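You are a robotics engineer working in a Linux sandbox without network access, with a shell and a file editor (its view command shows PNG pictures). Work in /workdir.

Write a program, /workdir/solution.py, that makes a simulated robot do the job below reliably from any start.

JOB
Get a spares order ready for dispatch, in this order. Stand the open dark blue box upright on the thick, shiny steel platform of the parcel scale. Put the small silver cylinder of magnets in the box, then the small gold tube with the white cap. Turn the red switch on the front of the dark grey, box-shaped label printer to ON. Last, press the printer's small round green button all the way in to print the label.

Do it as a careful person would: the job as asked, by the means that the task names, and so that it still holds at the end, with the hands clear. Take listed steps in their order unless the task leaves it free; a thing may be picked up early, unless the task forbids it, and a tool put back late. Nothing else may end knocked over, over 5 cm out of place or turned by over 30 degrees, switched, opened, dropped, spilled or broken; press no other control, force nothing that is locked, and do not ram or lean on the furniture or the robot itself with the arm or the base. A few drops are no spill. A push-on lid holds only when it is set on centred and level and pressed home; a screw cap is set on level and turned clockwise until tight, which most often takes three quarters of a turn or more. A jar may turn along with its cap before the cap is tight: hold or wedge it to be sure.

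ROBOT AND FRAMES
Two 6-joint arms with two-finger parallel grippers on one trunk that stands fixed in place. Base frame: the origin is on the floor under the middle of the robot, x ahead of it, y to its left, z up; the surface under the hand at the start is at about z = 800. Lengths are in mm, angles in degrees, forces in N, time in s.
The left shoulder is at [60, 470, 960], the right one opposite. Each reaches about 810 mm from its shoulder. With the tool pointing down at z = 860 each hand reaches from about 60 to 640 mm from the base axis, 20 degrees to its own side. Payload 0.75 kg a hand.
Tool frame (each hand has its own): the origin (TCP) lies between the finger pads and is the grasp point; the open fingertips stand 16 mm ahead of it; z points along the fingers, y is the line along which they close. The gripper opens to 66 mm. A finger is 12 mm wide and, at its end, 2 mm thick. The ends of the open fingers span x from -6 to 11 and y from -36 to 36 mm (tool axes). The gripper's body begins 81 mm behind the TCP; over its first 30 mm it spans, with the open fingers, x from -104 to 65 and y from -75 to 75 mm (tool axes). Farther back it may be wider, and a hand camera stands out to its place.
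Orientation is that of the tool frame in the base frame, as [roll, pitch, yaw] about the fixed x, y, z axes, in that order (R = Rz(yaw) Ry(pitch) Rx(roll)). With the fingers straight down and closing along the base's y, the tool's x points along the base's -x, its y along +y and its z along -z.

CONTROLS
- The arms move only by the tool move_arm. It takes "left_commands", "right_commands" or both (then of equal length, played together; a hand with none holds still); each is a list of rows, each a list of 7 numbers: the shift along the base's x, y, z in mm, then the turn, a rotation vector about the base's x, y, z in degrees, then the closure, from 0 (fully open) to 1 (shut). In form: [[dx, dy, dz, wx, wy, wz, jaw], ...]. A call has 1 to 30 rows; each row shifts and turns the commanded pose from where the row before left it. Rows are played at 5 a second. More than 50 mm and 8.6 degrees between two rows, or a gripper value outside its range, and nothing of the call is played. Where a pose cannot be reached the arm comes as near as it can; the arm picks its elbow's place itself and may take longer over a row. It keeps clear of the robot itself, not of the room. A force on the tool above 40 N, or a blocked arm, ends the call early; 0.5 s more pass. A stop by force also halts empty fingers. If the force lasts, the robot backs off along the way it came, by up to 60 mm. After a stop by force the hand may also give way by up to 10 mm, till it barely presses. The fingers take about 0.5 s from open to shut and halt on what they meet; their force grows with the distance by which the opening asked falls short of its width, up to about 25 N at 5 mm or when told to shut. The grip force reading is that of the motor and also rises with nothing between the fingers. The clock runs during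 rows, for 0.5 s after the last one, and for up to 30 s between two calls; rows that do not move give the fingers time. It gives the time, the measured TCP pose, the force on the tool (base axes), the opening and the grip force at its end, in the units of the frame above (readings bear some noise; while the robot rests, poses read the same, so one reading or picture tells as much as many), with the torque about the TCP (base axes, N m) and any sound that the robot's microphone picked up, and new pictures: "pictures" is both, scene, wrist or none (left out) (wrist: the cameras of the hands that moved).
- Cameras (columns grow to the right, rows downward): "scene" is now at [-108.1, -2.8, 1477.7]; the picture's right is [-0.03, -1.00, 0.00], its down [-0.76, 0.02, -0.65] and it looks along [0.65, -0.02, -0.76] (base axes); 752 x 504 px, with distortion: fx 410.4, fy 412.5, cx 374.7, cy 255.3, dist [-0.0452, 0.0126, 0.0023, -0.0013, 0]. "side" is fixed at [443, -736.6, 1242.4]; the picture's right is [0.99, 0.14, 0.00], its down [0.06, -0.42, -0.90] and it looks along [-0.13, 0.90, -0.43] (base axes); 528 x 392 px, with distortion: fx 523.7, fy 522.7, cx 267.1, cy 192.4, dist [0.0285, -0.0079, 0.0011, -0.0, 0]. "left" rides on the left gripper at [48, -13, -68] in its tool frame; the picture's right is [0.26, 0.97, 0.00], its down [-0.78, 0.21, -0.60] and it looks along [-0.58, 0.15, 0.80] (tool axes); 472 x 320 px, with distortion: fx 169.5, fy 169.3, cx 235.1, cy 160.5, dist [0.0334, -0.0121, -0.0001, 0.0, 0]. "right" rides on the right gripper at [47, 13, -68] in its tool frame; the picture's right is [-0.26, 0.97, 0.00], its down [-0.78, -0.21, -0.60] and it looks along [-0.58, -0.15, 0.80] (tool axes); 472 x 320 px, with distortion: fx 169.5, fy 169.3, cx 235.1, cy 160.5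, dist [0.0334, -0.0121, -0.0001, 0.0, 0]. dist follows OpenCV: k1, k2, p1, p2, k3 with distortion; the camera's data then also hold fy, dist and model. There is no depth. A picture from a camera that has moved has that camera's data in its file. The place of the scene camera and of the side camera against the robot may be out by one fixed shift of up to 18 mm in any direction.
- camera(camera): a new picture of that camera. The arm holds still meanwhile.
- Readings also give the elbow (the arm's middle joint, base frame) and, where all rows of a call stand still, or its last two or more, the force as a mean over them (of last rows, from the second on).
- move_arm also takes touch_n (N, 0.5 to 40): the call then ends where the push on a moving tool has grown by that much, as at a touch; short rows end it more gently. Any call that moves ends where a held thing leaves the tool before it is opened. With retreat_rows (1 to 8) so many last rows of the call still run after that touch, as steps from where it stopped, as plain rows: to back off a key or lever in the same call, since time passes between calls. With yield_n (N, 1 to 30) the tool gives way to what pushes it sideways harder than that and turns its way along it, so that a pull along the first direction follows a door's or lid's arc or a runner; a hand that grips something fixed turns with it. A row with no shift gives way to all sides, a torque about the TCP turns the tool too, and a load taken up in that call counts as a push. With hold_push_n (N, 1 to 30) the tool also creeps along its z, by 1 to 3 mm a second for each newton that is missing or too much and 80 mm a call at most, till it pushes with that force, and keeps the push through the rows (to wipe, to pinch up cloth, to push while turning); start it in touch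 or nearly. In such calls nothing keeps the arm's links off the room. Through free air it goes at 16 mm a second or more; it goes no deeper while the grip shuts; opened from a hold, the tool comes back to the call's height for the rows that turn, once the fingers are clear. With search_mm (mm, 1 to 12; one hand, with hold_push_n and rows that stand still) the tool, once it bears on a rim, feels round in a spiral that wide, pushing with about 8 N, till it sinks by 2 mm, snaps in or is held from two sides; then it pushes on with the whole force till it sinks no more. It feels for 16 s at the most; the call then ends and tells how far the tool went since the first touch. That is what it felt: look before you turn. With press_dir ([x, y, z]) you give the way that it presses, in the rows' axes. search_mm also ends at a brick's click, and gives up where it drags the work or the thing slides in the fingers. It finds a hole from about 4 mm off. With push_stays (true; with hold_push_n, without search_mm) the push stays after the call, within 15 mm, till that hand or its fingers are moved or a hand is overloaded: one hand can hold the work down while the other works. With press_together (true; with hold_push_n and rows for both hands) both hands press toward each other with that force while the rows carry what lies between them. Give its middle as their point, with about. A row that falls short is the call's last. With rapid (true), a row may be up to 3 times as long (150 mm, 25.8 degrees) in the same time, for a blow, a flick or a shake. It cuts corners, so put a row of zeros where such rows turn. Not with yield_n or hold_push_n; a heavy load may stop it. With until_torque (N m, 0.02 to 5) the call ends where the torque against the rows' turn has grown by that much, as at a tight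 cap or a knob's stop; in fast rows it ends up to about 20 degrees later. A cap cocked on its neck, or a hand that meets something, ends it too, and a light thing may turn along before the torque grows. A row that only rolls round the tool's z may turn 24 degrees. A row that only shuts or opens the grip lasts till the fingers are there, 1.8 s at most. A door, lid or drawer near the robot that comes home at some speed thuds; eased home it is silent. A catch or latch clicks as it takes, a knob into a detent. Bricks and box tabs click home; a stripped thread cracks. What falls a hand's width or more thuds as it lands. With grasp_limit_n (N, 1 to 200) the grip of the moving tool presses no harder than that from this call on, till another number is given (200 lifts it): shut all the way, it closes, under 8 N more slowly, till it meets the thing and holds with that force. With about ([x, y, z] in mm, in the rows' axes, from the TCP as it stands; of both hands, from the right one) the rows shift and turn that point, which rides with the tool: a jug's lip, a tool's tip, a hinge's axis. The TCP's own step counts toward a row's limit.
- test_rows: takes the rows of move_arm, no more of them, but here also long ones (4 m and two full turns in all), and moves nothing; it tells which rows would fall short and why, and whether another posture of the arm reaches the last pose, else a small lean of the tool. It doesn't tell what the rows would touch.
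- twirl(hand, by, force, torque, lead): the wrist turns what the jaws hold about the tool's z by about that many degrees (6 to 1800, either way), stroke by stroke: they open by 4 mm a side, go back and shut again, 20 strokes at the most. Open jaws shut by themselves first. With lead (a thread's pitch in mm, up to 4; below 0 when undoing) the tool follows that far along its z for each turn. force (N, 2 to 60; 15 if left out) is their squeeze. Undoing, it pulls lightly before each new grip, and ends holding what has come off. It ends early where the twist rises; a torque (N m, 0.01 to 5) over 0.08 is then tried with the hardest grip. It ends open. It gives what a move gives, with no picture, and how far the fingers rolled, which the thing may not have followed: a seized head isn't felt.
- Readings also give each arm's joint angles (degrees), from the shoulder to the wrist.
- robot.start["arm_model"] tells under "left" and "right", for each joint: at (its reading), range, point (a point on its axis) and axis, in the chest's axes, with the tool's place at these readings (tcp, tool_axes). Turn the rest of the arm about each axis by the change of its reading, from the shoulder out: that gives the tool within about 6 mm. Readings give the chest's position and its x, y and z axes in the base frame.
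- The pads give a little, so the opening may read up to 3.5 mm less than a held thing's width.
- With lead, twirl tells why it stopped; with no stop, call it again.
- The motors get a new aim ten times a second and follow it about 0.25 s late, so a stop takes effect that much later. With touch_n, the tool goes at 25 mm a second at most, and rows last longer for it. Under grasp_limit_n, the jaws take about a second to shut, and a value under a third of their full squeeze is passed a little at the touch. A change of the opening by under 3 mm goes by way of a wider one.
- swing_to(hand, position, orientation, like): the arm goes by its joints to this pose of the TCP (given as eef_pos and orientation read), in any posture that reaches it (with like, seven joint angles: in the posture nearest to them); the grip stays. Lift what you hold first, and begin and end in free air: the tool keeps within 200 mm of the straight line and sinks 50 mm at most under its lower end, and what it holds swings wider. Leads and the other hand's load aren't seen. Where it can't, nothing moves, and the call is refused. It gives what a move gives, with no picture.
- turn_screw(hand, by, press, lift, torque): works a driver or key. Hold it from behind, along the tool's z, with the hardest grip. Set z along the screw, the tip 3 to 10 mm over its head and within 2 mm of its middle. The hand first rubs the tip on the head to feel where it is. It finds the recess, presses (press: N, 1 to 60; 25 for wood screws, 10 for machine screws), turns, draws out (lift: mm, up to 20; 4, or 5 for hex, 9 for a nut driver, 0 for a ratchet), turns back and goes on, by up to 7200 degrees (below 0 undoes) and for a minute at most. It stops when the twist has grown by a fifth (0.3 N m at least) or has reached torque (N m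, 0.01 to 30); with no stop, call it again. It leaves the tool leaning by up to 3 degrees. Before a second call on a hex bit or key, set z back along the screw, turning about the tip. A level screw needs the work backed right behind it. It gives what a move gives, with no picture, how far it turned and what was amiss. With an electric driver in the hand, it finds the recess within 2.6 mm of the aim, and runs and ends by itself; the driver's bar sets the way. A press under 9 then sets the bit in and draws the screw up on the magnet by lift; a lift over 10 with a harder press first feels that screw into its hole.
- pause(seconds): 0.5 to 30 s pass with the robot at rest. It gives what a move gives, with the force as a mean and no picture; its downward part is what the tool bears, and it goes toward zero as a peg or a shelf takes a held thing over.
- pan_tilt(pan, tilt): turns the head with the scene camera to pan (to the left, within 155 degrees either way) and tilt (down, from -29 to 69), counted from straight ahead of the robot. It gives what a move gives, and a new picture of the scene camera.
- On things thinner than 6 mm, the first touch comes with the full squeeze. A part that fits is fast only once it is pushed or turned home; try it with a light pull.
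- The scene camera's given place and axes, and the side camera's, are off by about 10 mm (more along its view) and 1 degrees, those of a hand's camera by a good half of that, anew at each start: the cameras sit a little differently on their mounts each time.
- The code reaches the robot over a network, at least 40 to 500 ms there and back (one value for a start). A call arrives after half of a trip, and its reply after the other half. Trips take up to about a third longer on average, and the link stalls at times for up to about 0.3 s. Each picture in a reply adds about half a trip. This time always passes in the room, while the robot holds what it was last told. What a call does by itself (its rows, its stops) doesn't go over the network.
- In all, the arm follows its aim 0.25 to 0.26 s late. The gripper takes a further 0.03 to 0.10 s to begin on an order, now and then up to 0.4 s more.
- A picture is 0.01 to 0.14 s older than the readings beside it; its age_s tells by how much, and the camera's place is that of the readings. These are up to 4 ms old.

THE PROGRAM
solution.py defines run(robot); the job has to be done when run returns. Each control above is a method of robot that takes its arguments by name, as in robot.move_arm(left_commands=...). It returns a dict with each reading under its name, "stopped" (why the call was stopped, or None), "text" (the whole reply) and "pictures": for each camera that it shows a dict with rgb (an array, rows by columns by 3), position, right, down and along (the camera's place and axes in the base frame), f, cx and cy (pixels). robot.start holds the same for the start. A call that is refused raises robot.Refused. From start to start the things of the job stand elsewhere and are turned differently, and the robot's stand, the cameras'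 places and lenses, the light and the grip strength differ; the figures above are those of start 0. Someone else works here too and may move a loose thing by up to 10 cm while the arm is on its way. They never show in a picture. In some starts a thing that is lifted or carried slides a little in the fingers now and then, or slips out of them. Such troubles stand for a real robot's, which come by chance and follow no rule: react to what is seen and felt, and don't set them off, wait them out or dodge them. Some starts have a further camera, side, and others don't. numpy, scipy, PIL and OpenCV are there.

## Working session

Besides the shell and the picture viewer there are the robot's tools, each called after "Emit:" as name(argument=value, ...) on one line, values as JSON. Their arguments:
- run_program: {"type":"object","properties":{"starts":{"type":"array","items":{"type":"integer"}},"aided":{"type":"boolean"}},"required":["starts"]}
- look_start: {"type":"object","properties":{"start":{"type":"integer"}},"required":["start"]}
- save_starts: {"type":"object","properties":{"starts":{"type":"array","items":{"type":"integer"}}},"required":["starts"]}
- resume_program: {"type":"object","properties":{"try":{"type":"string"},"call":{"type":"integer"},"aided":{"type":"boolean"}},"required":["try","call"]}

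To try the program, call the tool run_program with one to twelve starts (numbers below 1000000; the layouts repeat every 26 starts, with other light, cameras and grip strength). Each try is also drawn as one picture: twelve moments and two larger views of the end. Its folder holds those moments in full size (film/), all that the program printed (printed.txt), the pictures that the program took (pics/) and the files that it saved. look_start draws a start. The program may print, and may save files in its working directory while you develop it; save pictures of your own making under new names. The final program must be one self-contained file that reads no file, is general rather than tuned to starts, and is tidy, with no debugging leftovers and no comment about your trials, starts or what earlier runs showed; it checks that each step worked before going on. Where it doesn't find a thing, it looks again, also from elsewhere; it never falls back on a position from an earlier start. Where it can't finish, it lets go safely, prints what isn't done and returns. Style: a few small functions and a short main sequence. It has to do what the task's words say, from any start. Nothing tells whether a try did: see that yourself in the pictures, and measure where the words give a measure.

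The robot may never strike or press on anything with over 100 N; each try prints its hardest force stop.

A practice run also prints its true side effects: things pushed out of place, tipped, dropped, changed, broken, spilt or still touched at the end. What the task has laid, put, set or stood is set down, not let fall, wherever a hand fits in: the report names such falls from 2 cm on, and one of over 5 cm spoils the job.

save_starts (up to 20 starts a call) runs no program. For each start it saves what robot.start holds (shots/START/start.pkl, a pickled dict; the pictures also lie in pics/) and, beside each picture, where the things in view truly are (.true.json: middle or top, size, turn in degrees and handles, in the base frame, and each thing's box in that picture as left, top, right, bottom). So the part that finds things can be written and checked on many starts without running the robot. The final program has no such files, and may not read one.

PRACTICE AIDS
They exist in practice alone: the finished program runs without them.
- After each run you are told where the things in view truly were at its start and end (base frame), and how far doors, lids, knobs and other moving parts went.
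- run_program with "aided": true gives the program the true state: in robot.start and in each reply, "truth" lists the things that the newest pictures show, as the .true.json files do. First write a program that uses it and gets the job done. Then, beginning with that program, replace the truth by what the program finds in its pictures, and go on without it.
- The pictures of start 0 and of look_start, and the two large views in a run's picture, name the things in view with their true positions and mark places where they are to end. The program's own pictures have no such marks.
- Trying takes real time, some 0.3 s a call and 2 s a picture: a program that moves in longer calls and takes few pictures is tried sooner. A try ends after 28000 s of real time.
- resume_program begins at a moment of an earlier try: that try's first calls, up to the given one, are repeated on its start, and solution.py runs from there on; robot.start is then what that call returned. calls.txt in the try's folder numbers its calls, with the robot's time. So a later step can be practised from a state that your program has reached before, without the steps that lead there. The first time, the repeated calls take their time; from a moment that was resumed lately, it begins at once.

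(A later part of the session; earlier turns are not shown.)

View /workdir/dev/m.png

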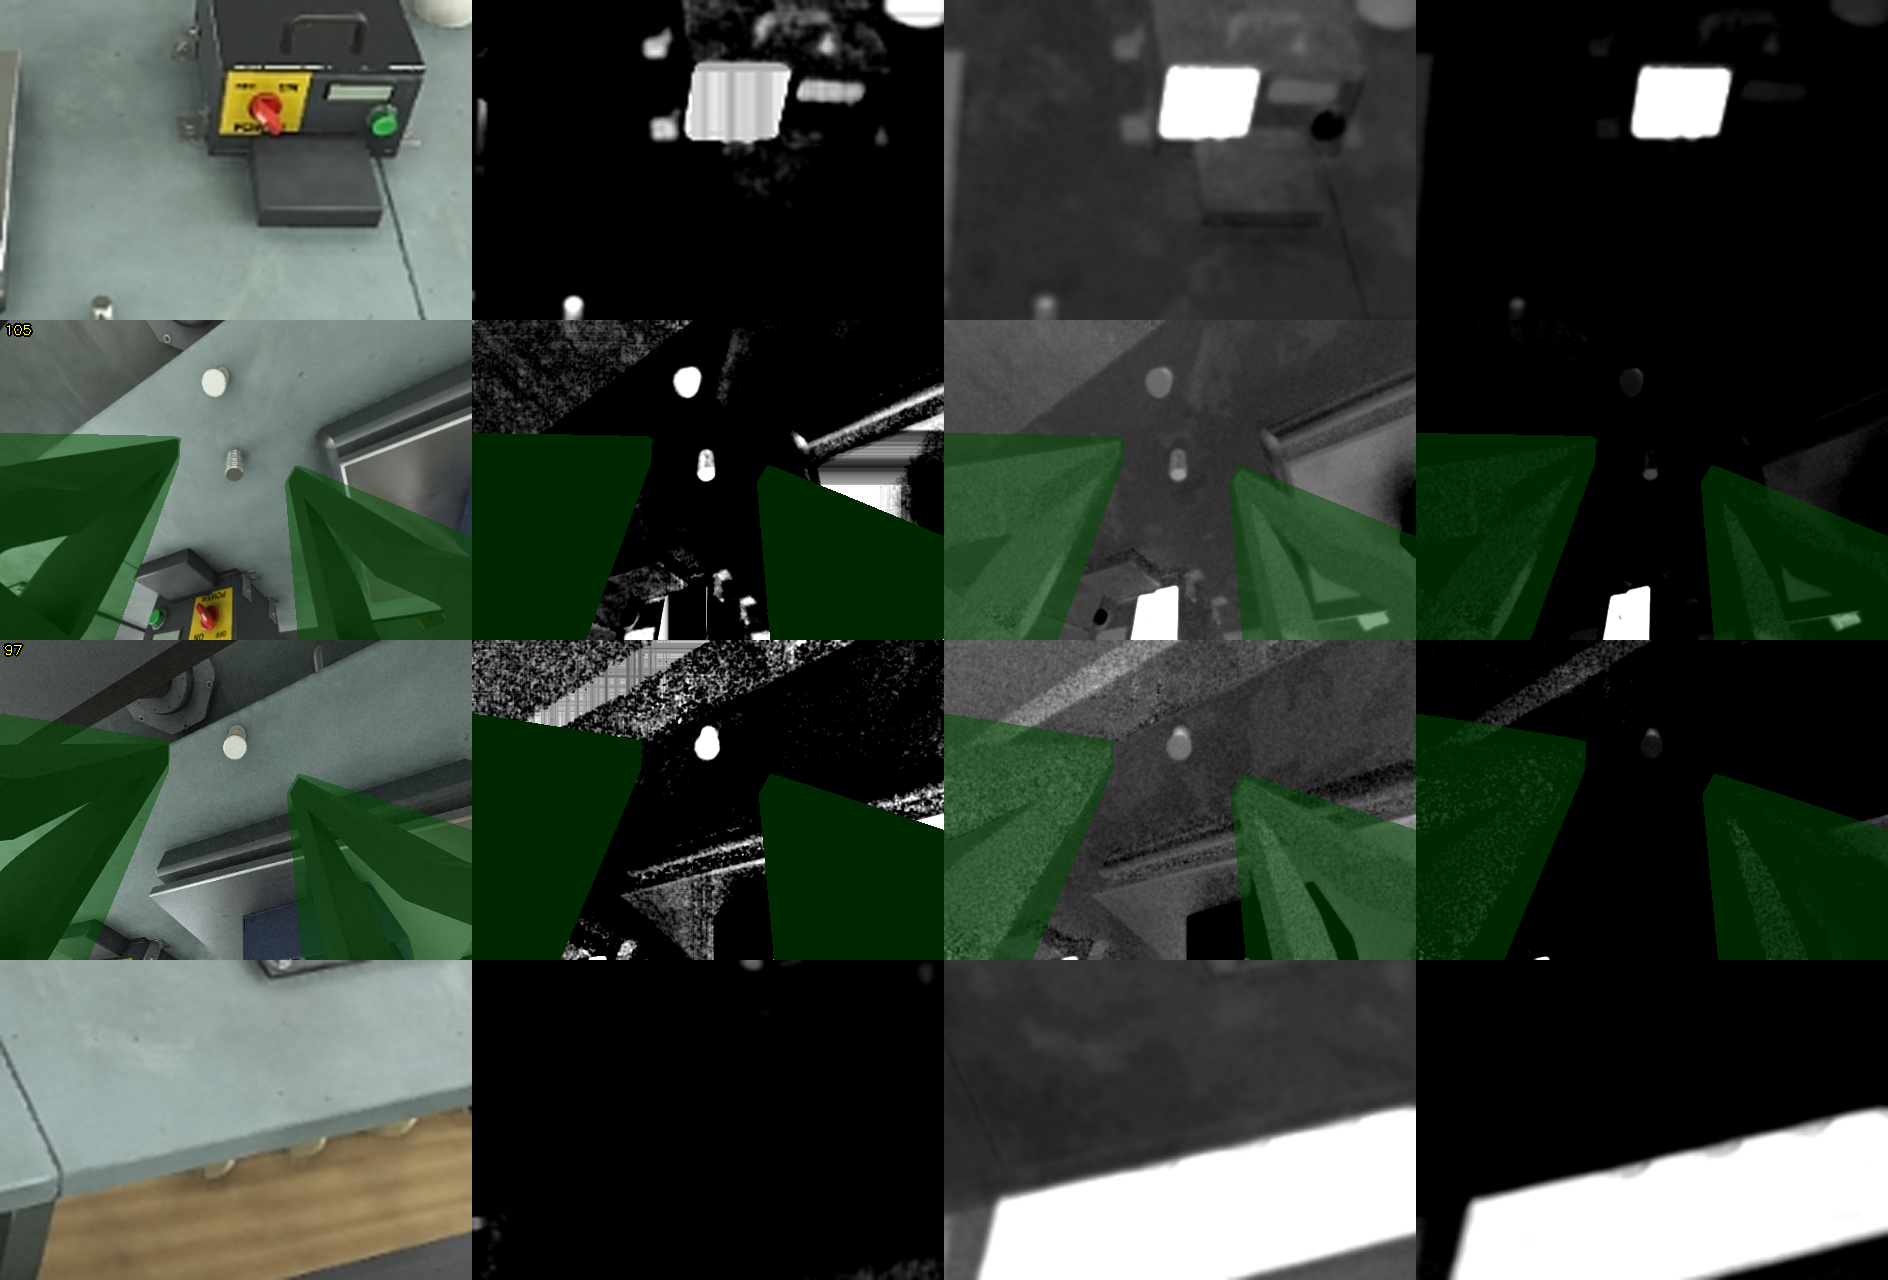

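```bash
cd /workdir/dev; wc -l sol.py; sed -n 1,420p sol.py
```

```text
820 sol.py
"""Pack a spares order on the parcel scale, switch the label printer on and print the label.

The head camera finds the things roughly. A hand's own camera guides the last stretch, since the
arms' readings are off. Lengths are in mm, angles in degrees, forces in N.
"""
import contextlib
import itertools
from collections import deque, namedtuple

import cv2
import numpy as np
from numpy.linalg import norm
from scipy.ndimage import map_coordinates
from scipy.spatial.transform import Rotation

UP = np.array([0.0, 0.0, 1.0])
BENCH = 800.0
PLATFORM_TOP = BENCH + 59
BOX_FLOOR = PLATFORM_TOP + 4
HALF = {'box': (70, 50, 22.5), 'magnets': (9, 9, 20), 'tube': (8, 8, 25),
        'platform': (148, 168, 0), 'plate': (0, 39, 39), 'button': (5, 11, 11)}
HELD_WIDTH = {'box': (0.9, 6), 'magnets': (14.5, 20), 'tube': (13, 18)}
OPENING = {'box': 30, 'magnets': 42, 'tube': 42}
SWITCH_HEIGHT = BENCH + 75
KNOB_FRONT = np.array([-26, 0, 0])      # from the middle of the yellow plate behind the switch
BUTTON = np.array([-12, -122, -15])     # likewise
BEFORE_PRINTER = (-150, -50, 100)       # likewise
WIDE_OPEN = 66
REACH = 576                             # shoulder to wrist; a straighter arm reads false forces
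HAND_LENGTH = 200                       # wrist to grasp point
HANGING = [12, -25, 0, 113, 0, 91, 12]  # postures of the right arm
FLIPPED = [35, 0, 0, 110, 60, -40, -40]


class Setback(Exception):
    """A step did not go as planned."""


class Unseen(Setback):
    """The thing is not in the pictures."""


class NoGrasp(Setback):
    """This arm has no way to take the thing."""


# ---------------------------------------------------------------- geometry

def turn(axes, angles):
    return Rotation.from_euler(axes, angles, degrees=True)


def tool(yaw=0, tilt=0, bank=0):
    """Fingers down, then swung sideways by bank and out by tilt toward the heading yaw."""
    return turn('xyz', [bank, 180 - tilt, yaw])


def wrap(angle, period=360):
    return (angle + period / 2) % period - period / 2


def heading(vector):
    return np.degrees(np.arctan2(vector[1], vector[0]))


class Solid(namedtuple('Solid', 'pos yaw half lean', defaults=[(0, 0)])):
    """A block or rod: its middle, turn about the vertical, half sizes and seeming roll and pitch."""

    def at(self, offset):
        return self.pos + turn('z', self.yaw).apply(offset)

    def gap(self, points, axes=3):
        """How far outside each point lies; with two axes, as seen from above."""
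        return (abs(turn('z', -self.yaw).apply(points - self.pos)) - self.half)[..., :axes].max(axis=-1)


class Grasp(namedtuple('Grasp', 'offset yaw tilt bank', defaults=[0])):
    """The place and turn of a hand against the thing that it holds."""

    def pose(self, thing, height=0):
        return thing.at(self.offset) + height * UP, tool(thing.yaw + self.yaw, self.tilt, self.bank)


def apart(point, solids):
    return all(norm(point - solid.pos) > 25 for solid in solids)


def block(half, n=2):
    return np.array(list(itertools.product(np.linspace(-1, 1, n), repeat=3))) * half


def rod(half):
    rims = [(end, np.cos(a), np.sin(a)) for end in (-1, 1) for a in np.arange(16) * np.pi / 8]
    return np.roll(rims, np.argmax(abs(half - np.median(half))), axis=1) * half


def fingers(width):
    """Points on each of the two fingers, in the tool's frame."""
    one = np.array([(x, width / 2 + y, 16 - back) for back in (0, 10, 20, 35, 50, 70)
                    for x in (-6 - 0.4 * back, 0, 6 + 0.35 * back) for y in (0, 3 + 0.35 * back)])
    return np.array([one, one * (1, -1, 1)])


def hand(width):
    body = list(itertools.product((-104, -50, 0, 40), (-75, -25, 25, 75), [-81]))
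    camera = [(x, y, z) for x, z in ((45, -50), (65, -68)) for y in (-25, 0, 25)]
    return np.vstack([*fingers(width), body, camera])


# ---------------------------------------------------------------- pictures

def ramp(x, low, high):
    return np.clip((x - low) / (high - low), 0, 1)


def blur(image, sigma):
    return cv2.GaussianBlur(image, (0, 0), sigma)


def morph(image, operation, *size):
    """With one size the kernel is a disc, with two a bar."""
    kernel = np.ones(size) if size[1:] else cv2.getStructuringElement(cv2.MORPH_ELLIPSE, (int(size[0]) | 1,) * 2)
    return cv2.morphologyEx(image, operation, kernel)


def sample(image, pixels):
    return map_coordinates(image, [pixels[..., 1], pixels[..., 0]], order=1)


def paint(size, pixels):
    """The mask of the convex hull of some pixels."""
    return cv2.fillConvexPoly(np.zeros(size, np.uint8), cv2.convexHull(np.int32(16 * pixels)), 1, shift=4)


def blobs(mask, least):
    """The middles of a mask's patches, the largest first."""
    _, _, stats, middles = cv2.connectedComponentsWithStats(np.uint8(mask))
    return [middles[i] for i in np.argsort(-stats[:, 4]) if i and stats[i, 4] >= least]


class View:
    """A picture as maps of brightness and of log colour ratios, with its camera."""

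    def __init__(self, picture, shift=(0, 0, 0), hiding=()):
        self.axes = np.array([picture[k] for k in ('right', 'down', 'along')])
        self.pos = picture['position'] + np.dot(shift, self.axes)
        self.lens = np.array([[picture['f'], 0, picture['cx']], [0, picture['fy'], picture['cy']], [0, 0, 1]])
        self.dist = np.float64(picture['dist'])
        r, g, b = np.log(blur(np.float32(picture['rgb']), 0.8) + 8).transpose(2, 0, 1)
        self.light, self.red, self.blue = np.exp(g), r - g, b - g
        self.warm = r - b - np.percentile((r - b)[g >= np.percentile(g, 60)], 25)  # zero on the bench
        self.clear = np.ones_like(g)
        for points in hiding:
            self.clear[cv2.dilate(paint(g.shape, self.pixels(points)), np.ones((5, 5))) > 0] = 0

    def pixels(self, points):
        c = (points - self.pos) @ self.axes.T
        flat = c[..., :2] / np.maximum(c[..., 2:], 5)
        r2 = np.minimum((flat ** 2).sum(axis=-1, keepdims=True), 3)
        return flat * (1 + self.dist[0] * r2 + self.dist[1] * r2 ** 2) @ self.lens[:2, :2] + self.lens[:2, 2]

    def on_plane(self, pixel, point, normal=UP):
        ray = np.append(cv2.undistortPoints(np.float64([pixel]), self.lens, self.dist), 1) @ self.axes
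        return self.pos + ray * ((point - self.pos) @ normal) / (ray @ normal)

    def scale(self, point):
        return self.lens[0, 0] / max((point - self.pos) @ self.axes[2], 40)


def maximise(score, spread):
    """Cross-entropy search round zero, with a slight liking for small values."""
    rng, mean, cov = np.random.default_rng(0), np.zeros(len(spread)), np.eye(len(spread))
    for _ in range(20):
        x = rng.multivariate_normal(mean, cov, 150)
        top = x[np.argsort(0.002 * (x ** 2).sum(axis=1) - score(x * spread))[:20]]
        cov = 0.4 * cov + 0.6 * (top - mean).T @ (top - mean) / len(top)
        mean = top.mean(axis=0)
    return mean * spread


def fit(view, cue, shape, guess, spread, recentre=True):
    """Shift and turn a solid till its silhouette covers a patch of the cue: (overlap, solid)."""
    window = np.clip(view.pixels(guess.pos + block(np.add(max(guess.half), spread[:3]))), 0, cue.shape[::-1])
    corner, zoom = window.min(axis=0), 160 / (np.ptp(window, axis=0) + 1)
    patch, clear = (cv2.warpAffine(image, np.c_[np.diag(zoom), -zoom * corner], (160, 160))
                    for image in (cue * view.clear, view.clear))
    gain, points = 2 * patch - clear, shape(guess.half)

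    def silhouettes(x):
        axes = turn('xyz', x[:, 3:] + [0, 0, guess.yaw]).as_matrix()
        pixels = view.pixels(guess.pos + x[:, None, :3] + points @ axes.transpose(0, 2, 1))
        return [paint(patch.shape, p) for p in (pixels - corner) * zoom]

    area = silhouettes(np.zeros((1, 6)))[0].sum() + 1.0
    change = maximise(lambda x: [np.vdot(gain, mask) / area for mask in silhouettes(x)], spread)
    found = Solid(guess.pos + change[:3], guess.yaw + change[5], guess.half, tuple(change[3:5]))
    if recentre and norm(change[:3]) > max(spread[:3]):
        return fit(view, cue, shape, found, spread, recentre=False)
    inside = silhouettes(change[None])[0]
    around = cv2.dilate(inside, np.ones((21, 21))) - inside
    overlap = np.vdot(patch, inside) / (np.vdot(clear, inside) + np.vdot(patch, around) + 0.05 * area)
    return overlap, found


def best(rated, least=-np.inf):
    rating, choice = max(rated, key=lambda pair: pair[0], default=(least, None))
    return choice if rating > least else None


def darkness(view):
    return ramp(view.light, 130, 50) * ramp(view.blue, 0.17, 0.07)


def blueness(view):
    return ramp(view.blue, 0.03, 0.17)


def camera_shift(view, pos, rot, dark):
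    """How far a hand camera sits from its given place, told by the edges of the open fingers."""
    tip = np.array([(-16.5, 36.6, -14), (-5.75, 33, 16), (5.75, 33, 16), (10.2, 47.5, -9)])
    tips = pos + np.array([tip, tip[::-1] * (1, -1, 1)]) @ rot.as_matrix().T
    points = np.linspace(tips[:, :-1], tips[:, 1:], 10)[1:-1]
    along = np.diff(view.pixels(tips), axis=1)
    inward = along[..., ::-1] * (-1, 1) / norm(along, axis=2, keepdims=True)

    def contrast(shifts):
        pixels = view.pixels(points - (shifts @ view.axes)[:, None, None, None])
        steps = [sample(dark, pixels + k * inward) - sample(dark, pixels - k * inward) for k in (1, 2, 4, 8)]
        return np.mean(steps, axis=(0, 2, 3, 4))

    return maximise(contrast, (7, 7, 10))


# ---------------------------------------------------------------- finding things

def find_platform(view):
    bright = ramp(view.light / np.percentile(view.light, 75), 0.35, 0.5)
    steel = ramp(view.warm, 0.02, 0.09) * ramp(view.warm, 0.4, 0.3) * bright
    cue = np.maximum(steel, blueness(view) / 2)
    patches = cv2.erode(np.uint8(blur(steel, 1.5) > 0.6), np.ones((15, 15)))
    places = [view.on_plane(p, PLATFORM_TOP * UP) for p in blobs(patches, 500)]
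    return best([fit(view, cue, block, Solid(p, 0, HALF['platform']), (35, 35, 0.2, 0.3, 0.3, 8))
                 for p in places if 300 < p[0] < 900 and -50 < p[1] < 600], 0.5)


def find_printer(view):
    """The plate of that red switch which has a green button beside it."""
    knobs = [view.on_plane(p, SWITCH_HEIGHT * UP) for p in blobs(view.red > 0.55, 30)]
    buttons = [view.on_plane(p, (SWITCH_HEIGHT + BUTTON[2]) * UP)
               for p in blobs((view.red < -0.4) & (view.blue < -0.2), 20)]
    pair = best([(-norm(button - knob - BUTTON * (0, 1, 1)), (knob, button))
                 for knob in knobs for button in buttons], -40)
    if pair:
        knob = Solid(pair[0], heading(pair[0] - pair[1]) - 90, HALF['plate'])
        return knob._replace(pos=knob.at(-KNOB_FRONT / 2))


def find_plate(view, guess):
    cue = morph(ramp(view.warm, 0.3, 0.7), cv2.MORPH_CLOSE, 9, 9)
    return best([fit(view, cue, block, guess, (25, 30, 30, 4, 3, 3))], 0.75)


def find_button(view, guess):
    cue = ramp(view.red, -0.2, -0.5) * ramp(view.blue, -0.08, -0.2)
    return best([fit(view, cue, rod, guess, (2, 15, 15, 0.1, 2, 2))], 0.55)


def pointer_angle(view, plate):
    """Where the white line on the knob points, clockwise from straight up: ON is 45."""
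    white = ramp(view.warm, 0.7, 0.2)

    def whiteness(x):
        line = np.multiply.outer(np.linspace(4, 16, 7), turn('x', x[:, :1]).apply(UP)) + x * (0, 1, 1)
        pixels = view.pixels(plate.at(KNOB_FRONT + line.reshape(-1, 3)))
        return sample(white, pixels).reshape(7, -1).mean(axis=0)

    return wrap(maximise(whiteness, (45, 1, 1))[0] - plate.lean[0])


def support(view, pixel, half, platform):
    """Where a thing seen at this pixel is, resting on the platform or else on the bench."""
    high = view.on_plane(pixel, (PLATFORM_TOP + half[2]) * UP)
    return high if platform.gap(high, 2) < 0 else view.on_plane(pixel, (BENCH + half[2]) * UP)


def find_box(view, platform, guess=None):
    cue, spread = blueness(view), (30, 30, 1, 2, 2, 30)
    places = [support(view, p, HALF['box'], platform) for p in blobs(cue > 0.7, 300)[:2]]
    anywhere = (fit(view, cue, block, Solid(p, yaw, HALF['box']), spread)
                for p in places if norm(p[:2]) < 900 for yaw in (0, 60, 120))
    expected = guess and best([fit(view, cue, block, guess, (20, 20, 1, 2, 2, 6))], 0.72)
    return expected or best(anywhere, 0.65)


def rod_cue(view, floor, size):
    """What tells a metal rod (size: its radius in pixels) from the bench, platform or box under it."""
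    span = 4 * int(2.2 * size) + 3
    if floor < PLATFORM_TOP - 20:
        cue = np.maximum(ramp(view.warm, 0.025, 0.1), ramp(view.light, 245, 258))
    elif floor < BOX_FLOOR - 2:
        beside_box = view.clear * (morph(blueness(view), cv2.MORPH_CLOSE, span, span) < 0.5)
        glints = ramp(morph(np.log(view.light), cv2.MORPH_TOPHAT, 3 * size), 0.12, 0.3)
        metal = np.maximum(glints, ramp(view.warm, 0.22, 0.35)) * beside_box
        cue = morph(morph(metal, cv2.MORPH_CLOSE, size), cv2.MORPH_OPEN, size)
    else:
        cue = morph(ramp(view.blue, 0.14, 0.04), cv2.MORPH_TOPHAT, span, span)
    return np.minimum(*(morph(cue * view.clear, cv2.MORPH_TOPHAT, *bar) for bar in ((1, span), (span, 1))))


def looks_like(view, name, thing):
    """Gold tells the tube from the magnets."""
    gold = (view.red - view.blue)[paint(view.red.shape, view.pixels(thing.at(rod(thing.half)))) > 0]
    return (gold > 0.22).sum() > 0.04 * gold.size if name == 'tube' else (gold > 0.34).sum() < 0.04 * gold.size


def rod_fits(view, name, near, allowed):
    """For each rod at an allowed place on the floor through near: its rated fits, standing and lying."""
    radius, _, length = HALF[name]
    size, lying = radius * view.scale(near + length * UP), (length, radius, radius)
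    cue = rod_cue(view, near[2], size)
    spots = blur(cue, size)
    rows, columns = np.nonzero((spots == morph(spots, cv2.MORPH_DILATE, 5 * size)) & (spots > 0.12))
    peaks = [p for p in np.c_[columns, rows][np.argsort(-spots[rows, columns])]
             if allowed(view.on_plane(p, near + 15 * UP))]

    def rated(peak, yaw, half):
        guess = Solid(view.on_plane(peak, near + half[2] * UP), yaw, half)
        overlap, thing = fit(view, cue, rod, guess, (10, 10, 0, 1, 1, 45 * (half == lying)))
        return overlap + (half == lying) * (0.02 if size > 6 else -0.06), thing

    return [[rated(peak, 0, HALF[name]), rated(peak, 0, lying), rated(peak, 90, lying)] for peak in peaks[:4]]


def find_rod(view, name, near, allowed):
    fits = sum(rod_fits(view, name, near, allowed), [])
    return best([(rating, thing) for rating, thing in fits if looks_like(view, name, thing)], 0.4)


def find_loose_rod(view, name, world, dismissed):
    platform, printer = world['platform'], obstacles(world)['printer']
    others = [*dismissed, *(world[k] for k in ('box', 'magnets') if k in world)]

    def on_bench(p):
        seen_high = view.on_plane(view.pixels(p), (PLATFORM_TOP - 15) * UP)
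        return (-300 < p[0] - platform.pos[0] < 150 and abs(p[1]) < 480 and apart(p, others)
                and printer.gap(p, 2) > 30 and min(platform.gap([p, seen_high], 2)) > 2)

    def on_platform(p):
        return platform.gap(p, 2) < -5 and apart(p, others)

    middle = view.lens[:2, 2]
    return (find_rod(view, name, view.on_plane(middle, BENCH * UP), on_bench)
            or find_rod(view, name, view.on_plane(middle, PLATFORM_TOP * UP), on_platform))


def seen_in_box(view, name, box):
    """From above the tube may show no gold; then it counts as the second rod."""
    fits = rod_fits(view, name, np.append(box.pos[:2], BOX_FLOOR), lambda p: box.gap(p, 2) < 0)
    rods = list(filter(None, (best(rated, 0.4) for rated in fits)))
    return any(looks_like(view, name, thing) or apart(thing.pos, rods[:1]) for thing in rods)


def find_again(view, name, world):
    """A closer sight of a thing that is roughly known."""
    old = world[name]
    if name == 'box':
        new = find_box(view, world['platform'], old)
    else:
        new = find_rod(view, name, old.pos - old.half[2] * UP, lambda p: norm(p - old.pos) < 70)
    if not new:
        raise Unseen(f'lost sight of the {name}')
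    return new._replace(yaw=old.yaw + wrap(new.yaw - old.yaw, 180))


# ---------------------------------------------------------------- the arms

class Arm:
    def __init__(self, robot, side):
        self.robot, self.side, self.opening = robot, side, WIDE_OPEN
        self.shoulder = np.add(robot.start['chest position'], robot.start['arm_model'][side]['point'][1])
        self.home = np.array([280, 0.9 * self.shoulder[1], BENCH + 260])
        self.aim, self.dark, self.shift = tool(), 1.0, np.zeros(3)
        self.look()

    def read(self, reply):
        self.reply, self.width = reply, reply[f'{self.side}_width']
        self.pos, angles, self.force, self.torque = (
            np.array(reply[f'{self.side}_{k}']) for k in ('eef_pos', 'orientation', 'force', 'ft_torque'))
        self.rot, self.clicked = turn('xyz', angles), 'click' in reply.get('heard', '')

    def play(self, step, count, **options):
        """Repeat a step; true if a touch that was watched for ended it."""
        row = [*map(float, step), 1 - self.opening / WIDE_OPEN]
        for left in range(count, 0, -30):
            self.read(self.robot.move_arm(**{f'{self.side}_commands': [row] * min(left, 30)}, **options))
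            why = self.reply['stopped']
            if why and 'asked' not in why:
                raise Setback(why)
            if why:
                return True
        return False

    def move(self, pos, rot=None, within=10, step=25):
        """Go straight to a pose, making up for the soft joints; the hand leans out if it is too far."""
        self.aim = self.aim if rot is None else rot
        lean = [0, min(0, self.slack(pos, self.aim)) / HAND_LENGTH, 0]
        rot = Rotation.from_rotvec(turn('z', heading(self.wrist(pos, self.aim))).apply(lean)) * self.aim
        for _ in range(8):
            gap = np.r_[pos - self.pos, (rot * self.rot.inv()).as_rotvec(degrees=True)]
            count = int(max(norm(gap[:3]) / step, norm(gap[3:]) / 6)) + 1
            self.play(gap / count, count)
            if norm(pos - self.pos) < within:
                break

    def swing(self, pos, rot, posture):
        self.aim = rot
        self.read(self.robot.swing_to(hand=self.side, position=pos.tolist(), like=posture,
                                      orientation=rot.as_euler('xyz', degrees=True).tolist()))

    def grip(self, opening):
```

```bash
cd /workdir/dev; sed -n 420,900p sol.py
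```

```text
    def grip(self, opening):
        self.opening = opening
        self.play(np.zeros(6), 2)

    def look(self, *load):
        """The hand camera's view, without the fingers and the load (points in the tool's frame)."""
        self.play(np.zeros(6), 1, pictures='wrist')
        picture = self.reply['pictures'][self.side]
        if self.opening == WIDE_OPEN:
            view = View(picture)
            self.dark = np.minimum(self.dark, darkness(view))
            self.shift = camera_shift(view, self.pos, self.rot, self.dark)
        return View(picture, self.shift, [self.pos + self.rot.apply(p) for p in (*fingers(self.width), *load)])

    def wrist(self, pos, rot):
        return pos - rot.apply(HAND_LENGTH * UP) - self.shoulder

    def slack(self, pos, rot):
        """How much farther out than this pose the arm reaches."""
        wrist = self.wrist(pos, rot)
        return np.sqrt(REACH ** 2 - wrist[2] ** 2) - norm(wrist[:2])

    def reaches(self, grasp, thing, spare=0):
        pos, rot = grasp.pose(thing, 65)
        roll = wrap(thing.yaw + grasp.yaw - heading(pos - self.shoulder))
        return abs(roll) < 100 and self.slack(pos, rot) > spare

    def lower(self, pos, stage):
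        """Sink to pos by short stages, or till the hand or its load is felt to land."""
        for _ in range(int((self.pos[2] - pos[2]) / stage) + 12):
            height = self.pos[2]
            self.move(np.append(pos[:2], max(pos[2], height - stage)), within=np.inf)
            if norm(self.pos - pos) < stage / 3 or (height - self.pos[2] < stage / 2 and self.force[2] > 13):
                break

    def holds(self):
        return self.opening == 0 and self.width > 0.9

    def withdraw(self):
        """Let go, and draw the fingers clear before they open wide."""
        if self.holds():
            self.grip(min(WIDE_OPEN, self.width + 20))
        back = self.rot.apply(-UP)
        self.move(self.pos + 70 * (UP if back[2] > 0.7 else back), self.rot, step=12)
        self.grip(WIDE_OPEN)

    def park(self):
        if norm(self.pos - self.home) > 50:
            self.move(np.append(self.pos[:2], max(self.pos[2], BENCH + 160)), within=25)
            self.move(self.home, tool(), step=35, within=40)


# ---------------------------------------------------------------- planning

def shifted(world, shift):
    return {name: solid._replace(pos=solid.pos + shift * (1, 1, 0)) for name, solid in world.items()}


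def obstacles(world):
    platform, plate = world['platform'], world['plate']
    return {**world, 'platform': Solid(platform.at([28, 0, -30]), platform.yaw, (188, 170, 30)),
            'plate': Solid(plate.at(KNOB_FRONT / 2), plate.yaw, (13, 20, 20)),
            'printer': Solid(plate.at([105, -52, 0]), plate.yaw, (105, 100, 75)),
            'tray': Solid(plate.at([-42, -52, -62]), plate.yaw, (43, 57, 13))}


def clearance(points, name, world):
    return np.min([solid.gap(points) for other, solid in obstacles(world).items() if other != name], axis=0)


def grasps(name, thing):
    """The ways to hold a thing, with their costs: a box by a wall, a rod across its axis."""
    if name == 'box':
        for wall, along, side, tilt in itertools.product(range(4), (0, -0.2, 0.2, -0.4, 0.4), (90, -90), range(0, 33, 8)):
            out, shift = thing.half[wall % 2] - 1, along * thing.half[1 - wall % 2]
            offset = turn('z', 90 * wall).apply([out, shift, 8])
            yield tilt + abs(shift) + out / 2, Grasp(offset, 90 * wall + side, tilt)
    elif thing.half == HALF[name]:
        for yaw, tilt in itertools.product(range(0, 360, 15), (0, 8, 16)):
            yield abs(tilt - 4), Grasp((thing.half[2] - 13) * UP, yaw, tilt)
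    else:
        for yaw, skew, tilt, bank in itertools.product((0, 180), (0, -20, 20), (0, 8, 16, 24), (0, -18, 18)):
            yield tilt + abs(skew) + abs(bank), Grasp((17 - thing.half[2]) * UP, yaw + skew, tilt, bank)


def best_grasp(arm, name, world, spare=0):
    """The handiest grasp that keeps the hand clear of the other things."""
    thing, shape, rated = world[name], hand(OPENING[name]), []
    for cost, grasp in grasps(name, thing):
        if arm.reaches(grasp, thing, spare):
            pos, rot = grasp.pose(thing)
            room = clearance(pos + rot.apply(shape), name, world).min()
            roll = abs(wrap(thing.yaw + grasp.yaw - heading(pos - arm.shoulder)))
            change = np.degrees((rot * arm.rot.inv()).magnitude())
            if room > 0:
                rated.append((-cost - 0.1 * (roll + change) - 4 * max(0, 20 - room), grasp))
    return best(rated)


def relay_spot(left, right, name, world, grasp):
    """A free place on the bench where the right hand can leave a thing for the left one."""
    thing, scale_x, rated = world[name], world['platform'].pos[0], []
    for x, y, spin in itertools.product(range(-250, -60, 20), range(-140, 100, 20), range(-60, 91, 30)):
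        spot = Solid(np.array([scale_x + x, y, thing.pos[2]]), thing.yaw + spin, thing.half)
        pos, rot = grasp.pose(spot)
        body = spot.at(block(spot.half, 7))
        if right.reaches(grasp, spot, -10) and body[:, 0].min() > scale_x - 270:
            room = clearance(np.vstack([body, pos + rot.apply(hand(OPENING[name]))]), name, world).min()
            far = max(0, 40 - left.slack(spot.pos + 70 * UP, tool()))
            if room > 12:
                rated.append((min(room, 60) - 0.5 * far - 0.05 * abs(spin) - 0.1 * abs(x + 180), spot))
    if not rated:
        raise Setback(f'no room to pass the {name} to the left hand')
    spots = [spot for _, spot in sorted(rated, key=lambda pair: -pair[0])[:60]]
    return next((spot for spot in spots if best_grasp(left, name, {**world, name: spot}, 35)), spots[0])


def box_on_scale(world):
    return world['platform'].gap(world['box'].at(block(HALF['box'])), 2).max() < -8


def scale_spot(arm, platform, grasp):
    """The box's place on the platform: clear of the display, and in reach for filling."""
    middle = platform.at([-25, 0, HALF['box'][2]])
    middle += np.clip(norm((middle - arm.shoulder)[:2]) - 510, 0, 45) * np.array([-0.3, 1, 0])
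    spots = [Solid(middle, platform.yaw + hand_yaw - grasp.yaw, HALF['box']) for hand_yaw in (-90, 0)]
    return max(spots, key=lambda spot: min(0, arm.slack(*grasp.pose(spot))) + abs(wrap(spot.yaw, 180)) / 9)


# ---------------------------------------------------------------- handling

def pick(arm, name, world):
    """Home in on a thing and take it. Gives the grasp, and the world as this arm finds it."""
    for height, drift in (90, 60), (65, 30), (42, 12):
        grasp, expected = best_grasp(arm, name, world), world[name]
        if not grasp:
            raise NoGrasp(f'no way to grasp the {name}')
        arm.move(*grasp.pose(expected, height), within=drift / 4)
        seen = find_again(arm.look(), name, world)
        shift = seen.at(grasp.offset) - expected.at(grasp.offset)
        if norm(shift[:2]) > drift:
            raise Setback(f'the {name} moved')
        world = {**shifted(world, shift), name: seen}
    if seen.half != expected.half:
        raise Setback(f'unsure whether the {name} stands or lies')
    pos, arm.aim = grasp.pose(seen)
    arm.grip(OPENING[name])
    arm.lower(pos, 8)
    if norm(arm.pos - pos) > 7:
        raise Setback(f'the fingers met something above the {name}')
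    arm.grip(0)
    check_hold(arm, name)
    return grasp._replace(bank=0), world


def check_hold(arm, name):
    if not HELD_WIDTH[name][0] < arm.width < HELD_WIDTH[name][1]:
        raise Setback(f'no good hold of the {name}')


def carry(arm, pos, rot):
    """Lift the load to the height of pos and go there, turning it only on the second half."""
    arm.move(np.append(arm.pos[:2], pos[2]), within=6, step=15)
    halfway = (arm.pos + pos) / 2
    arm.move(halfway, within=np.inf, step=20)
    arm.move(pos, rot, within=5, step=20)


def set_down(arm, pos, rot):
    arm.move(np.append(pos[:2], arm.pos[2]), rot, within=4)
    arm.lower(pos + 16 * UP, 10)
    arm.lower(pos - 10 * UP, 4)
    arm.withdraw()


def over_box(box):
    """From here the hand camera sees the whole box."""
    yaw = wrap(box.yaw + 60, 180) - 60
    return box._replace(yaw=yaw).at([-30, 0, 85]), yaw


def put_in_box(arm, name, world, grasp):
    box, half = world['box'], world[name].half
    pos, rot = grasp.pose(Solid(np.zeros(3), 0, half))
    load = rot.inv().apply(rod(np.add(half, 2)) - pos)
    vantage, yaw = over_box(box)
    carry(arm, vantage, tool(yaw, grasp.tilt))
    for _ in range(3):
        seen = find_again(arm.look(load), 'box', {**world, 'box': box})
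        box, moved = seen, norm(seen.pos - box.pos)
        vantage, yaw = over_box(box)
        if moved < 20:
            break
        arm.move(vantage, tool(yaw, grasp.tilt))
    slot = box._replace(yaw=yaw).at([30 if name == 'magnets' else -30, 0, 0])
    slot[2] = BOX_FLOOR + half[2]
    set_down(arm, *grasp.pose(Solid(slot, yaw - grasp.yaw, half)))


def aim_at_plate(arm, plate, offset, rot):
    """Bring the hand to a place before the switch's plate, and find the plate from there."""
    arm.move(plate.at(offset), rot, within=5)
    view = arm.look()
    seen = find_plate(view, plate)
    if not seen:
        raise Unseen('lost sight of the switch')
    return seen._replace(yaw=plate.yaw), pointer_angle(view, seen)


def turn_knob(arm, plate, angle):
    """Pinch the knob's bar, short of its hub, and roll the hand till the knob is at its stop."""
    rot = tool(plate.yaw, 75) * turn('z', angle + plate.lean[0])
    for back, opening in (65, WIDE_OPEN), (32, 36):
        arm.grip(opening)
        plate, _ = aim_at_plate(arm, plate, KNOB_FRONT + [-back, 0, back / 5], rot)
    for back in 5, 9, 13:
        arm.move(plate.at(KNOB_FRONT + [-back, 0, 2]), within=1.5, step=5)
        arm.grip(0)
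        if arm.width < 17:
            break
        arm.grip(36)
    if not 7 < arm.width < 17:
        raise Setback('no good hold of the switch')
    axis = arm.rot.apply(UP)
    arm.play(np.r_[0, 0, 0, axis] * max(2, 25 - angle) / 16, 16)
    free = arm.torque
    for _ in range(14):
        clicked = arm.clicked
        arm.play(np.r_[0, 0, 0, axis] * 3, 1)
        if clicked or (free - arm.torque) @ axis > 0.45:
            break
    arm.withdraw()


def aim_at_button(arm, plate):
    button = Solid(plate.at(BUTTON), plate.yaw, HALF['button'])
    for back, opening in (85, WIDE_OPEN), (45, 30):
        arm.grip(opening)
        arm.move(button.at([-back, 0, back / 4]), tool(plate.yaw, 60), within=back / 15)
        button = find_button(arm.look(), button)
        if not button:
            raise Unseen('lost sight of the button')
        button = button._replace(yaw=plate.yaw)
    return button


def press_button(arm, button):
    """Push with the shut fingers till the button has clicked and meets its stop."""
    arm.grip(0)
    arm.move(button.at([-30, 0, 8]), within=2)
    clicked = False
    for _ in range(5):
        felt = arm.play(np.r_[button.at([3, 0, 0]) - button.pos, 0, 0, 0], 6, touch_n=14)
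        clicked |= arm.clicked
        if felt and clicked:
            return
    raise Setback('the button did not go all the way in')


class Job:
    def __init__(self, robot):
        self.robot, self.left, self.right = robot, Arm(robot, 'left'), Arm(robot, 'right')
        self.arm, self.glances = self.left, deque([(0, 50), (15, 56), (-15, 56)])
        self.dismissed = []  # seeming rods that a hand did not find

    def views(self):
        """Pictures of the bench: from the head, then from each hand."""
        self.left.park()
        self.right.park()
        for pan, tilt in self.glances:
            yield View(self.robot.pan_tilt(pan=pan, tilt=tilt)['pictures']['scene'])
        for arm, x, y in (self.left, 490, 150), (self.left, 490, 370), (self.right, 420, -200):
            arm.move(np.array([x, y, BENCH + 220]))
            view = arm.look()
            arm.park()
            yield view

    def survey(self, *wanted):
        """Where the things are, looking on till the wanted ones are found."""
        world = {}
        for view in self.views():
            finders = {'platform': lambda: find_platform(view), 'plate': lambda: find_printer(view),
                       'box': lambda: find_box(view, world['platform']),
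                       'magnets': lambda: find_loose_rod(view, 'magnets', world, self.dismissed),
                       'tube': lambda: find_loose_rod(view, 'tube', world, self.dismissed)}
            for name, find in finders.items():
                found = world.get(name) or find()
                if found:
                    world[name] = found
                elif name in ('platform', 'plate'):
                    break
            if {'plate', *wanted} <= set(world):
                return world
        self.dismissed.clear()
        raise Unseen('could not find the ' + ', '.join({'platform', 'plate', *wanted} - set(world)))

    def let_go(self):
        arm = self.arm
        for _ in range(3):
            with contextlib.suppress(Setback, self.robot.Refused):
                if arm.holds() and arm.rot.apply(UP)[2] < -0.7:
                    arm.lower(np.append(arm.pos[:2], BENCH + 15), 6)
                if norm(arm.pos - arm.home) > 50:
                    arm.withdraw()
                return

    def take(self, name, world):
        """Get a thing into the left hand, by way of the right one if it is too far off."""
        self.arm = self.left
        if best_grasp(self.left, name, world, 35) or not best_grasp(self.right, name, world, 20):
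            with contextlib.suppress(NoGrasp):
                return pick(self.left, name, world)
        self.left.park()
        self.arm = self.right
        grasp, world = pick(self.right, name, world)
        spot = relay_spot(self.left, self.right, name, world, grasp)
        carry(self.right, *grasp.pose(spot, 70))
        set_down(self.right, *grasp.pose(spot))
        world = self.survey('box', name)
        self.arm = self.left
        return pick(self.left, name, world)

    def stand_box(self):
        world = self.survey('box')
        if box_on_scale(world):
            return
        grasp, world = self.take('box', world)
        spot = scale_spot(self.left, world['platform'], grasp)
        carry(self.left, *grasp.pose(spot, 35))
        set_down(self.left, *grasp.pose(spot))
        if not box_on_scale(self.survey('box')):
            raise Setback('the box is not on the platform')

    def packed(self, name, world):
        self.arm = self.left
        vantage, yaw = over_box(world['box'])
        self.left.move(vantage + 25 * UP, tool(yaw))
        view = self.left.look()
        return seen_in_box(view, name, find_again(view, 'box', world))

    def pack(self, name):
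        world = self.survey('box')
        if name not in world:
            if self.packed(name, world):
                return
            world = self.survey('box', name)
        try:
            grasp, world = self.take(name, world)
        except (Unseen, NoGrasp):
            self.dismissed.append(world[name])
            raise
        put_in_box(self.left, name, world, grasp)
        if not self.packed(name, world):
            raise Setback(f'did not see the {name} in the box')

    def switch_on(self):
        arm = self.arm = self.right
        if norm(arm.pos - arm.home) < 50:
            self.plate = self.survey()['plate']
            arm.look()
            arm.swing(self.plate.at(BEFORE_PRINTER), tool(self.plate.yaw, 60), FLIPPED)
        for _ in range(3):
            self.plate, angle = aim_at_plate(arm, self.plate, [-120, -10, 50], tool(self.plate.yaw, 62))
            if angle > 33:
                return
            turn_knob(arm, self.plate, angle)
        raise Setback('the switch does not turn')

    def print_label(self):
        press_button(self.right, aim_at_button(self.right, self.plate))

    def stand_back(self):
        self.right.withdraw()
        self.right.move(self.plate.at(BEFORE_PRINTER))
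        self.right.swing(self.right.home, tool(), HANGING)

    def attempt(self, step):
        for _ in range(7):
            try:
                step()
                return True
            except (Setback, self.robot.Refused) as trouble:
                print(f'Setback: {trouble}')
                self.let_go()
                self.glances.rotate()
        return False


def run(robot):
    job = Job(robot)
    steps = {'stand the box on the scale': job.stand_box,
             'put the magnets in the box': lambda: job.pack('magnets'),
             'put the tube in the box': lambda: job.pack('tube'),
             'switch the printer on': job.switch_on,
             'print the label': job.print_label,
             'draw the hands clear': job.stand_back}
    for done, step in enumerate(steps.values()):
        if not job.attempt(step):
            print('Not done: ' + '; '.join(list(steps)[done:]))
            return
    print('The order is packed and its label printed.')
```

```bash
cd /workdir/dev; cat show.py; echo ------; cat t17.py; echo ------; cat t16.py; echo -----; cat harness.py; echo ----; cat brief.sh; ls ../runs | tail -40
```

```text
import sys
from util import *
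def calls(run): return pickle.load(open(glob.glob(f'/workdir/runs/{run}*/calls.pkl')[0] if not glob.glob(f'/workdir/runs/{run}/calls.pkl') else f'/workdir/runs/{run}/calls.pkl','rb'))
if __name__=='__main__':
    ims=[]
    for a in sys.argv[1:]:
        if '_' in a: L=calls(a);run=a;continue
        for cam,p in L[int(a)][3]['pictures'].items():
            im=p['rgb'][...,::-1];im=im[:260,46:426] if cam!='scene' else im[110:370,170:550]
            ims.append(label(im.copy(),f'{run} {a} {cam}'))
    sheet(ims,min(4,len(ims)))
def views(run):
    import sol
    L=calls(run);dark={'left':1.,'right':1.};sh={};V={}
    for n,f,k,r in L[1:]:
        for s,p in r.get('pictures',{}).items():
            if s in dark:
                q,Q=pose(r,s)
                if r[s+'_width']>64.5: v=sol.View(p);dark[s]=np.minimum(dark[s],sol.darkness(v));sh[s]=sol.camera_shift(v,q,Rot.from_matrix(Q),dark[s])
                V[n]=sol.View(p,sh[s],q+sol.fingers(r[s+'_width'])@Q.T)
            else: V[n]=sol.View(p)
            V[n].rgb=p['rgb'];V[n].r=r;V[n].cam=s
    return V
def draw(v,*pts,k=1,cue=None):
    im=v.rgb[...,::-1].copy() if cue is None else np.dstack([gray(cue,0,1)]*3);im[v.clear==0]=im[v.clear==0]//2+np.uint8([0,40,0])
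    im=cv2.resize(im,None,fx=k,fy=k)
    for P in pts: cv2.polylines(im,[cv2.convexHull(np.int32(((v.pixels(P)+.5)*k-.5).round()))],True,(255,0,255))
    return im
------
import re,glob,sys
for f in sorted(glob.glob(f'../runs/{sys.argv[1]}_*/out.txt')):
    T=open(f).read();o=[]
    for m in re.finditer(r'\[(\d+)\] (?:find_again  (magnets|tube|box)  -> |survey  box (magnets) .*magnets:)(S\([^]]*\])',T):
        s=re.search(r'-> (\d\.\d\d) '+re.escape(m[4]),T);o.append((m[2] or 'S')[0]+s[1][2:])
    print(f[8:20],*o)
------
from show import *
import sol,sys,os
from sol import *
from multiprocessing import Pool
def one(d):
    run=os.path.basename(d);L=calls(run);out=[]
    rec=[]
    def fr(view,name,near,allowed):
        for f in rod_fits(view,name,near,allowed):
            o,t=max(f,key=lambda x:x[0])
            if o>.3 and looks_like(view,name,t): rec.append(f'{name[0]}{"-" if t.half[0]>9 else "|"}{o:.2f}{np.int32(t.pos[:2])}')
    sol.find_rod=fr
    last=None
    for n,f,k,r in L[1:]:
        if f!='pan_tilt':continue
        v=View(r['pictures']['scene']);w={'platform':find_platform(v),'plate':find_printer(v)}
        if None in w.values(): out.append(f'{n}:none{[k for k in w if not w[k]]}');continue
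        for name in 'magnets','tube': find_on_bench(v,name,w,[])
        out.append(f"{n}:P{np.int32(w['platform'].pos[:2])}"+' '.join(rec).replace('[ ','['));rec.clear()
    return run+' '+' '.join([o for i,o in enumerate(out) if i in (0,2,4,6,9,10)])
for s in Pool(2).map(one,sorted(glob.glob('../runs/01[23]_*'))):print(s)
-----


# ==== development harness
import pickle as _pk, traceback as _tb
np.set_printoptions(precision=1, suppress=True, linewidth=200)
_OUT = open('out.txt', 'w'); _LOG = []; _N = [0]
def _log(*a): print(f'[{_N[0]}]', *a, file=_OUT, flush=True)
def _fmt(x):
    if isinstance(x, Solid): return f'S({x.pos} {x.yaw:.0f} {x.half})'
    if isinstance(x, Grasp): return f'G({x.offset} {x.yaw} {x.tilt})'
    if isinstance(x, Rotation): return f'R{x.as_euler("xyz", degrees=True)}'
    if isinstance(x, Arm): return x.side
    if isinstance(x, dict): return '{' + ' '.join(f'{k}:{_fmt(v)}' for k, v in x.items()) + '}'
    if isinstance(x, (View, Job)) or callable(x): return ''
    if isinstance(x, tuple): return ' '.join(map(_fmt, x))
    if isinstance(x, (float, np.floating)): return f'{x:.2f}'
    return str(x)
def _trace(owner, name):
    f = owner[name] if isinstance(owner, dict) else getattr(owner, name)
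    def g(*a, **k):
        try: r = f(*a, **k)
        except Exception as e: _log(name, 'RAISED', e); raise
        s = a[0]
        extra = f'| {s.pos} F{s.force} w{s.width}' if isinstance(s, Arm) else ''
        if name == 'play': 
            if not (a[1][3:].any() and not a[1][:3].any() or s.reply['stopped'] or 'heard' in s.reply or any('reach' in k for k in s.reply)): return r
            extra += f' T{(s.torque*100)} {_fmt(s.rot)} j{s.reply[s.side+"_joint angles"][4:]} {s.reply.get("heard","")} {[v for k,v in s.reply.items() if "reach" in k]}'
        _log(name, _fmt(tuple(x for x in a if not isinstance(x, dict) and not (isinstance(x, np.ndarray) and x.size > 9))), k or '', '->', _fmt(r), extra)
        return r
    owner.__setitem__(name, g) if isinstance(owner, dict) else setattr(owner, name, g)
for _n in 'fit find_again find_plate find_button pointer_angle camera_shift best_grasp relay_spot scale_spot seen_in_box find_on_platform'.split():
    if _n in globals(): _trace(globals(), _n)
for _n in 'play move grip swing'.split(): _trace(Arm, _n)
if hasattr(Job, 'survey'): _trace(Job, 'survey')
class _Robot:
    def __init__(s, r): s.r = r; s.start = r.start; s.Refused = r.Refused; _LOG.append((0, 'start', {}, r.start))
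    def __getattr__(s, n):
        def g(**k):
            _N[0] += 1; r = getattr(s.r, n)(**k); _LOG.append((_N[0], n, k, r)); return r
        return g
_run = run
def run(robot):
    try: _run(_Robot(robot))
    except Exception: print(_tb.format_exc()[-900:])
    finally: _pk.dump(_LOG, open('calls.pkl', 'wb'))
----
#!/bin/bash
# brief.sh run [from] [to]
grep -v " fit \|camera_shift\| play .*False\|\] move \|\] grip " /workdir/runs/$1/out.txt | awk -F'[][]' -v a=${2:-0} -v b=${3:-9999} '$2>=a && $2<=b' | sed 's/platform:S([^)]*))//; s/plate:S([^)]*))//; s/ (70, 50, 22.5)//g; s/| \[.*//; s/  */ /g' | cut -c1-200
008_start20
008_start22
008_start4
008_start5
009_start12
009_start2
010_start12
011_start12
012_start19
012_start22
012_start4
012_start5
013_start0
013_start1
013_start22
013_start3
013_start6
013_start7
014_start0
015_start0
016_start0
017_start0
018_start10
018_start11
018_start13
018_start14
018_start15
018_start16
018_start8
018_start9
019_start40
019_start43
019_start44
019_start46
019_start47
019_start49
019_start50
019_start51
019_start54
019_start64
```

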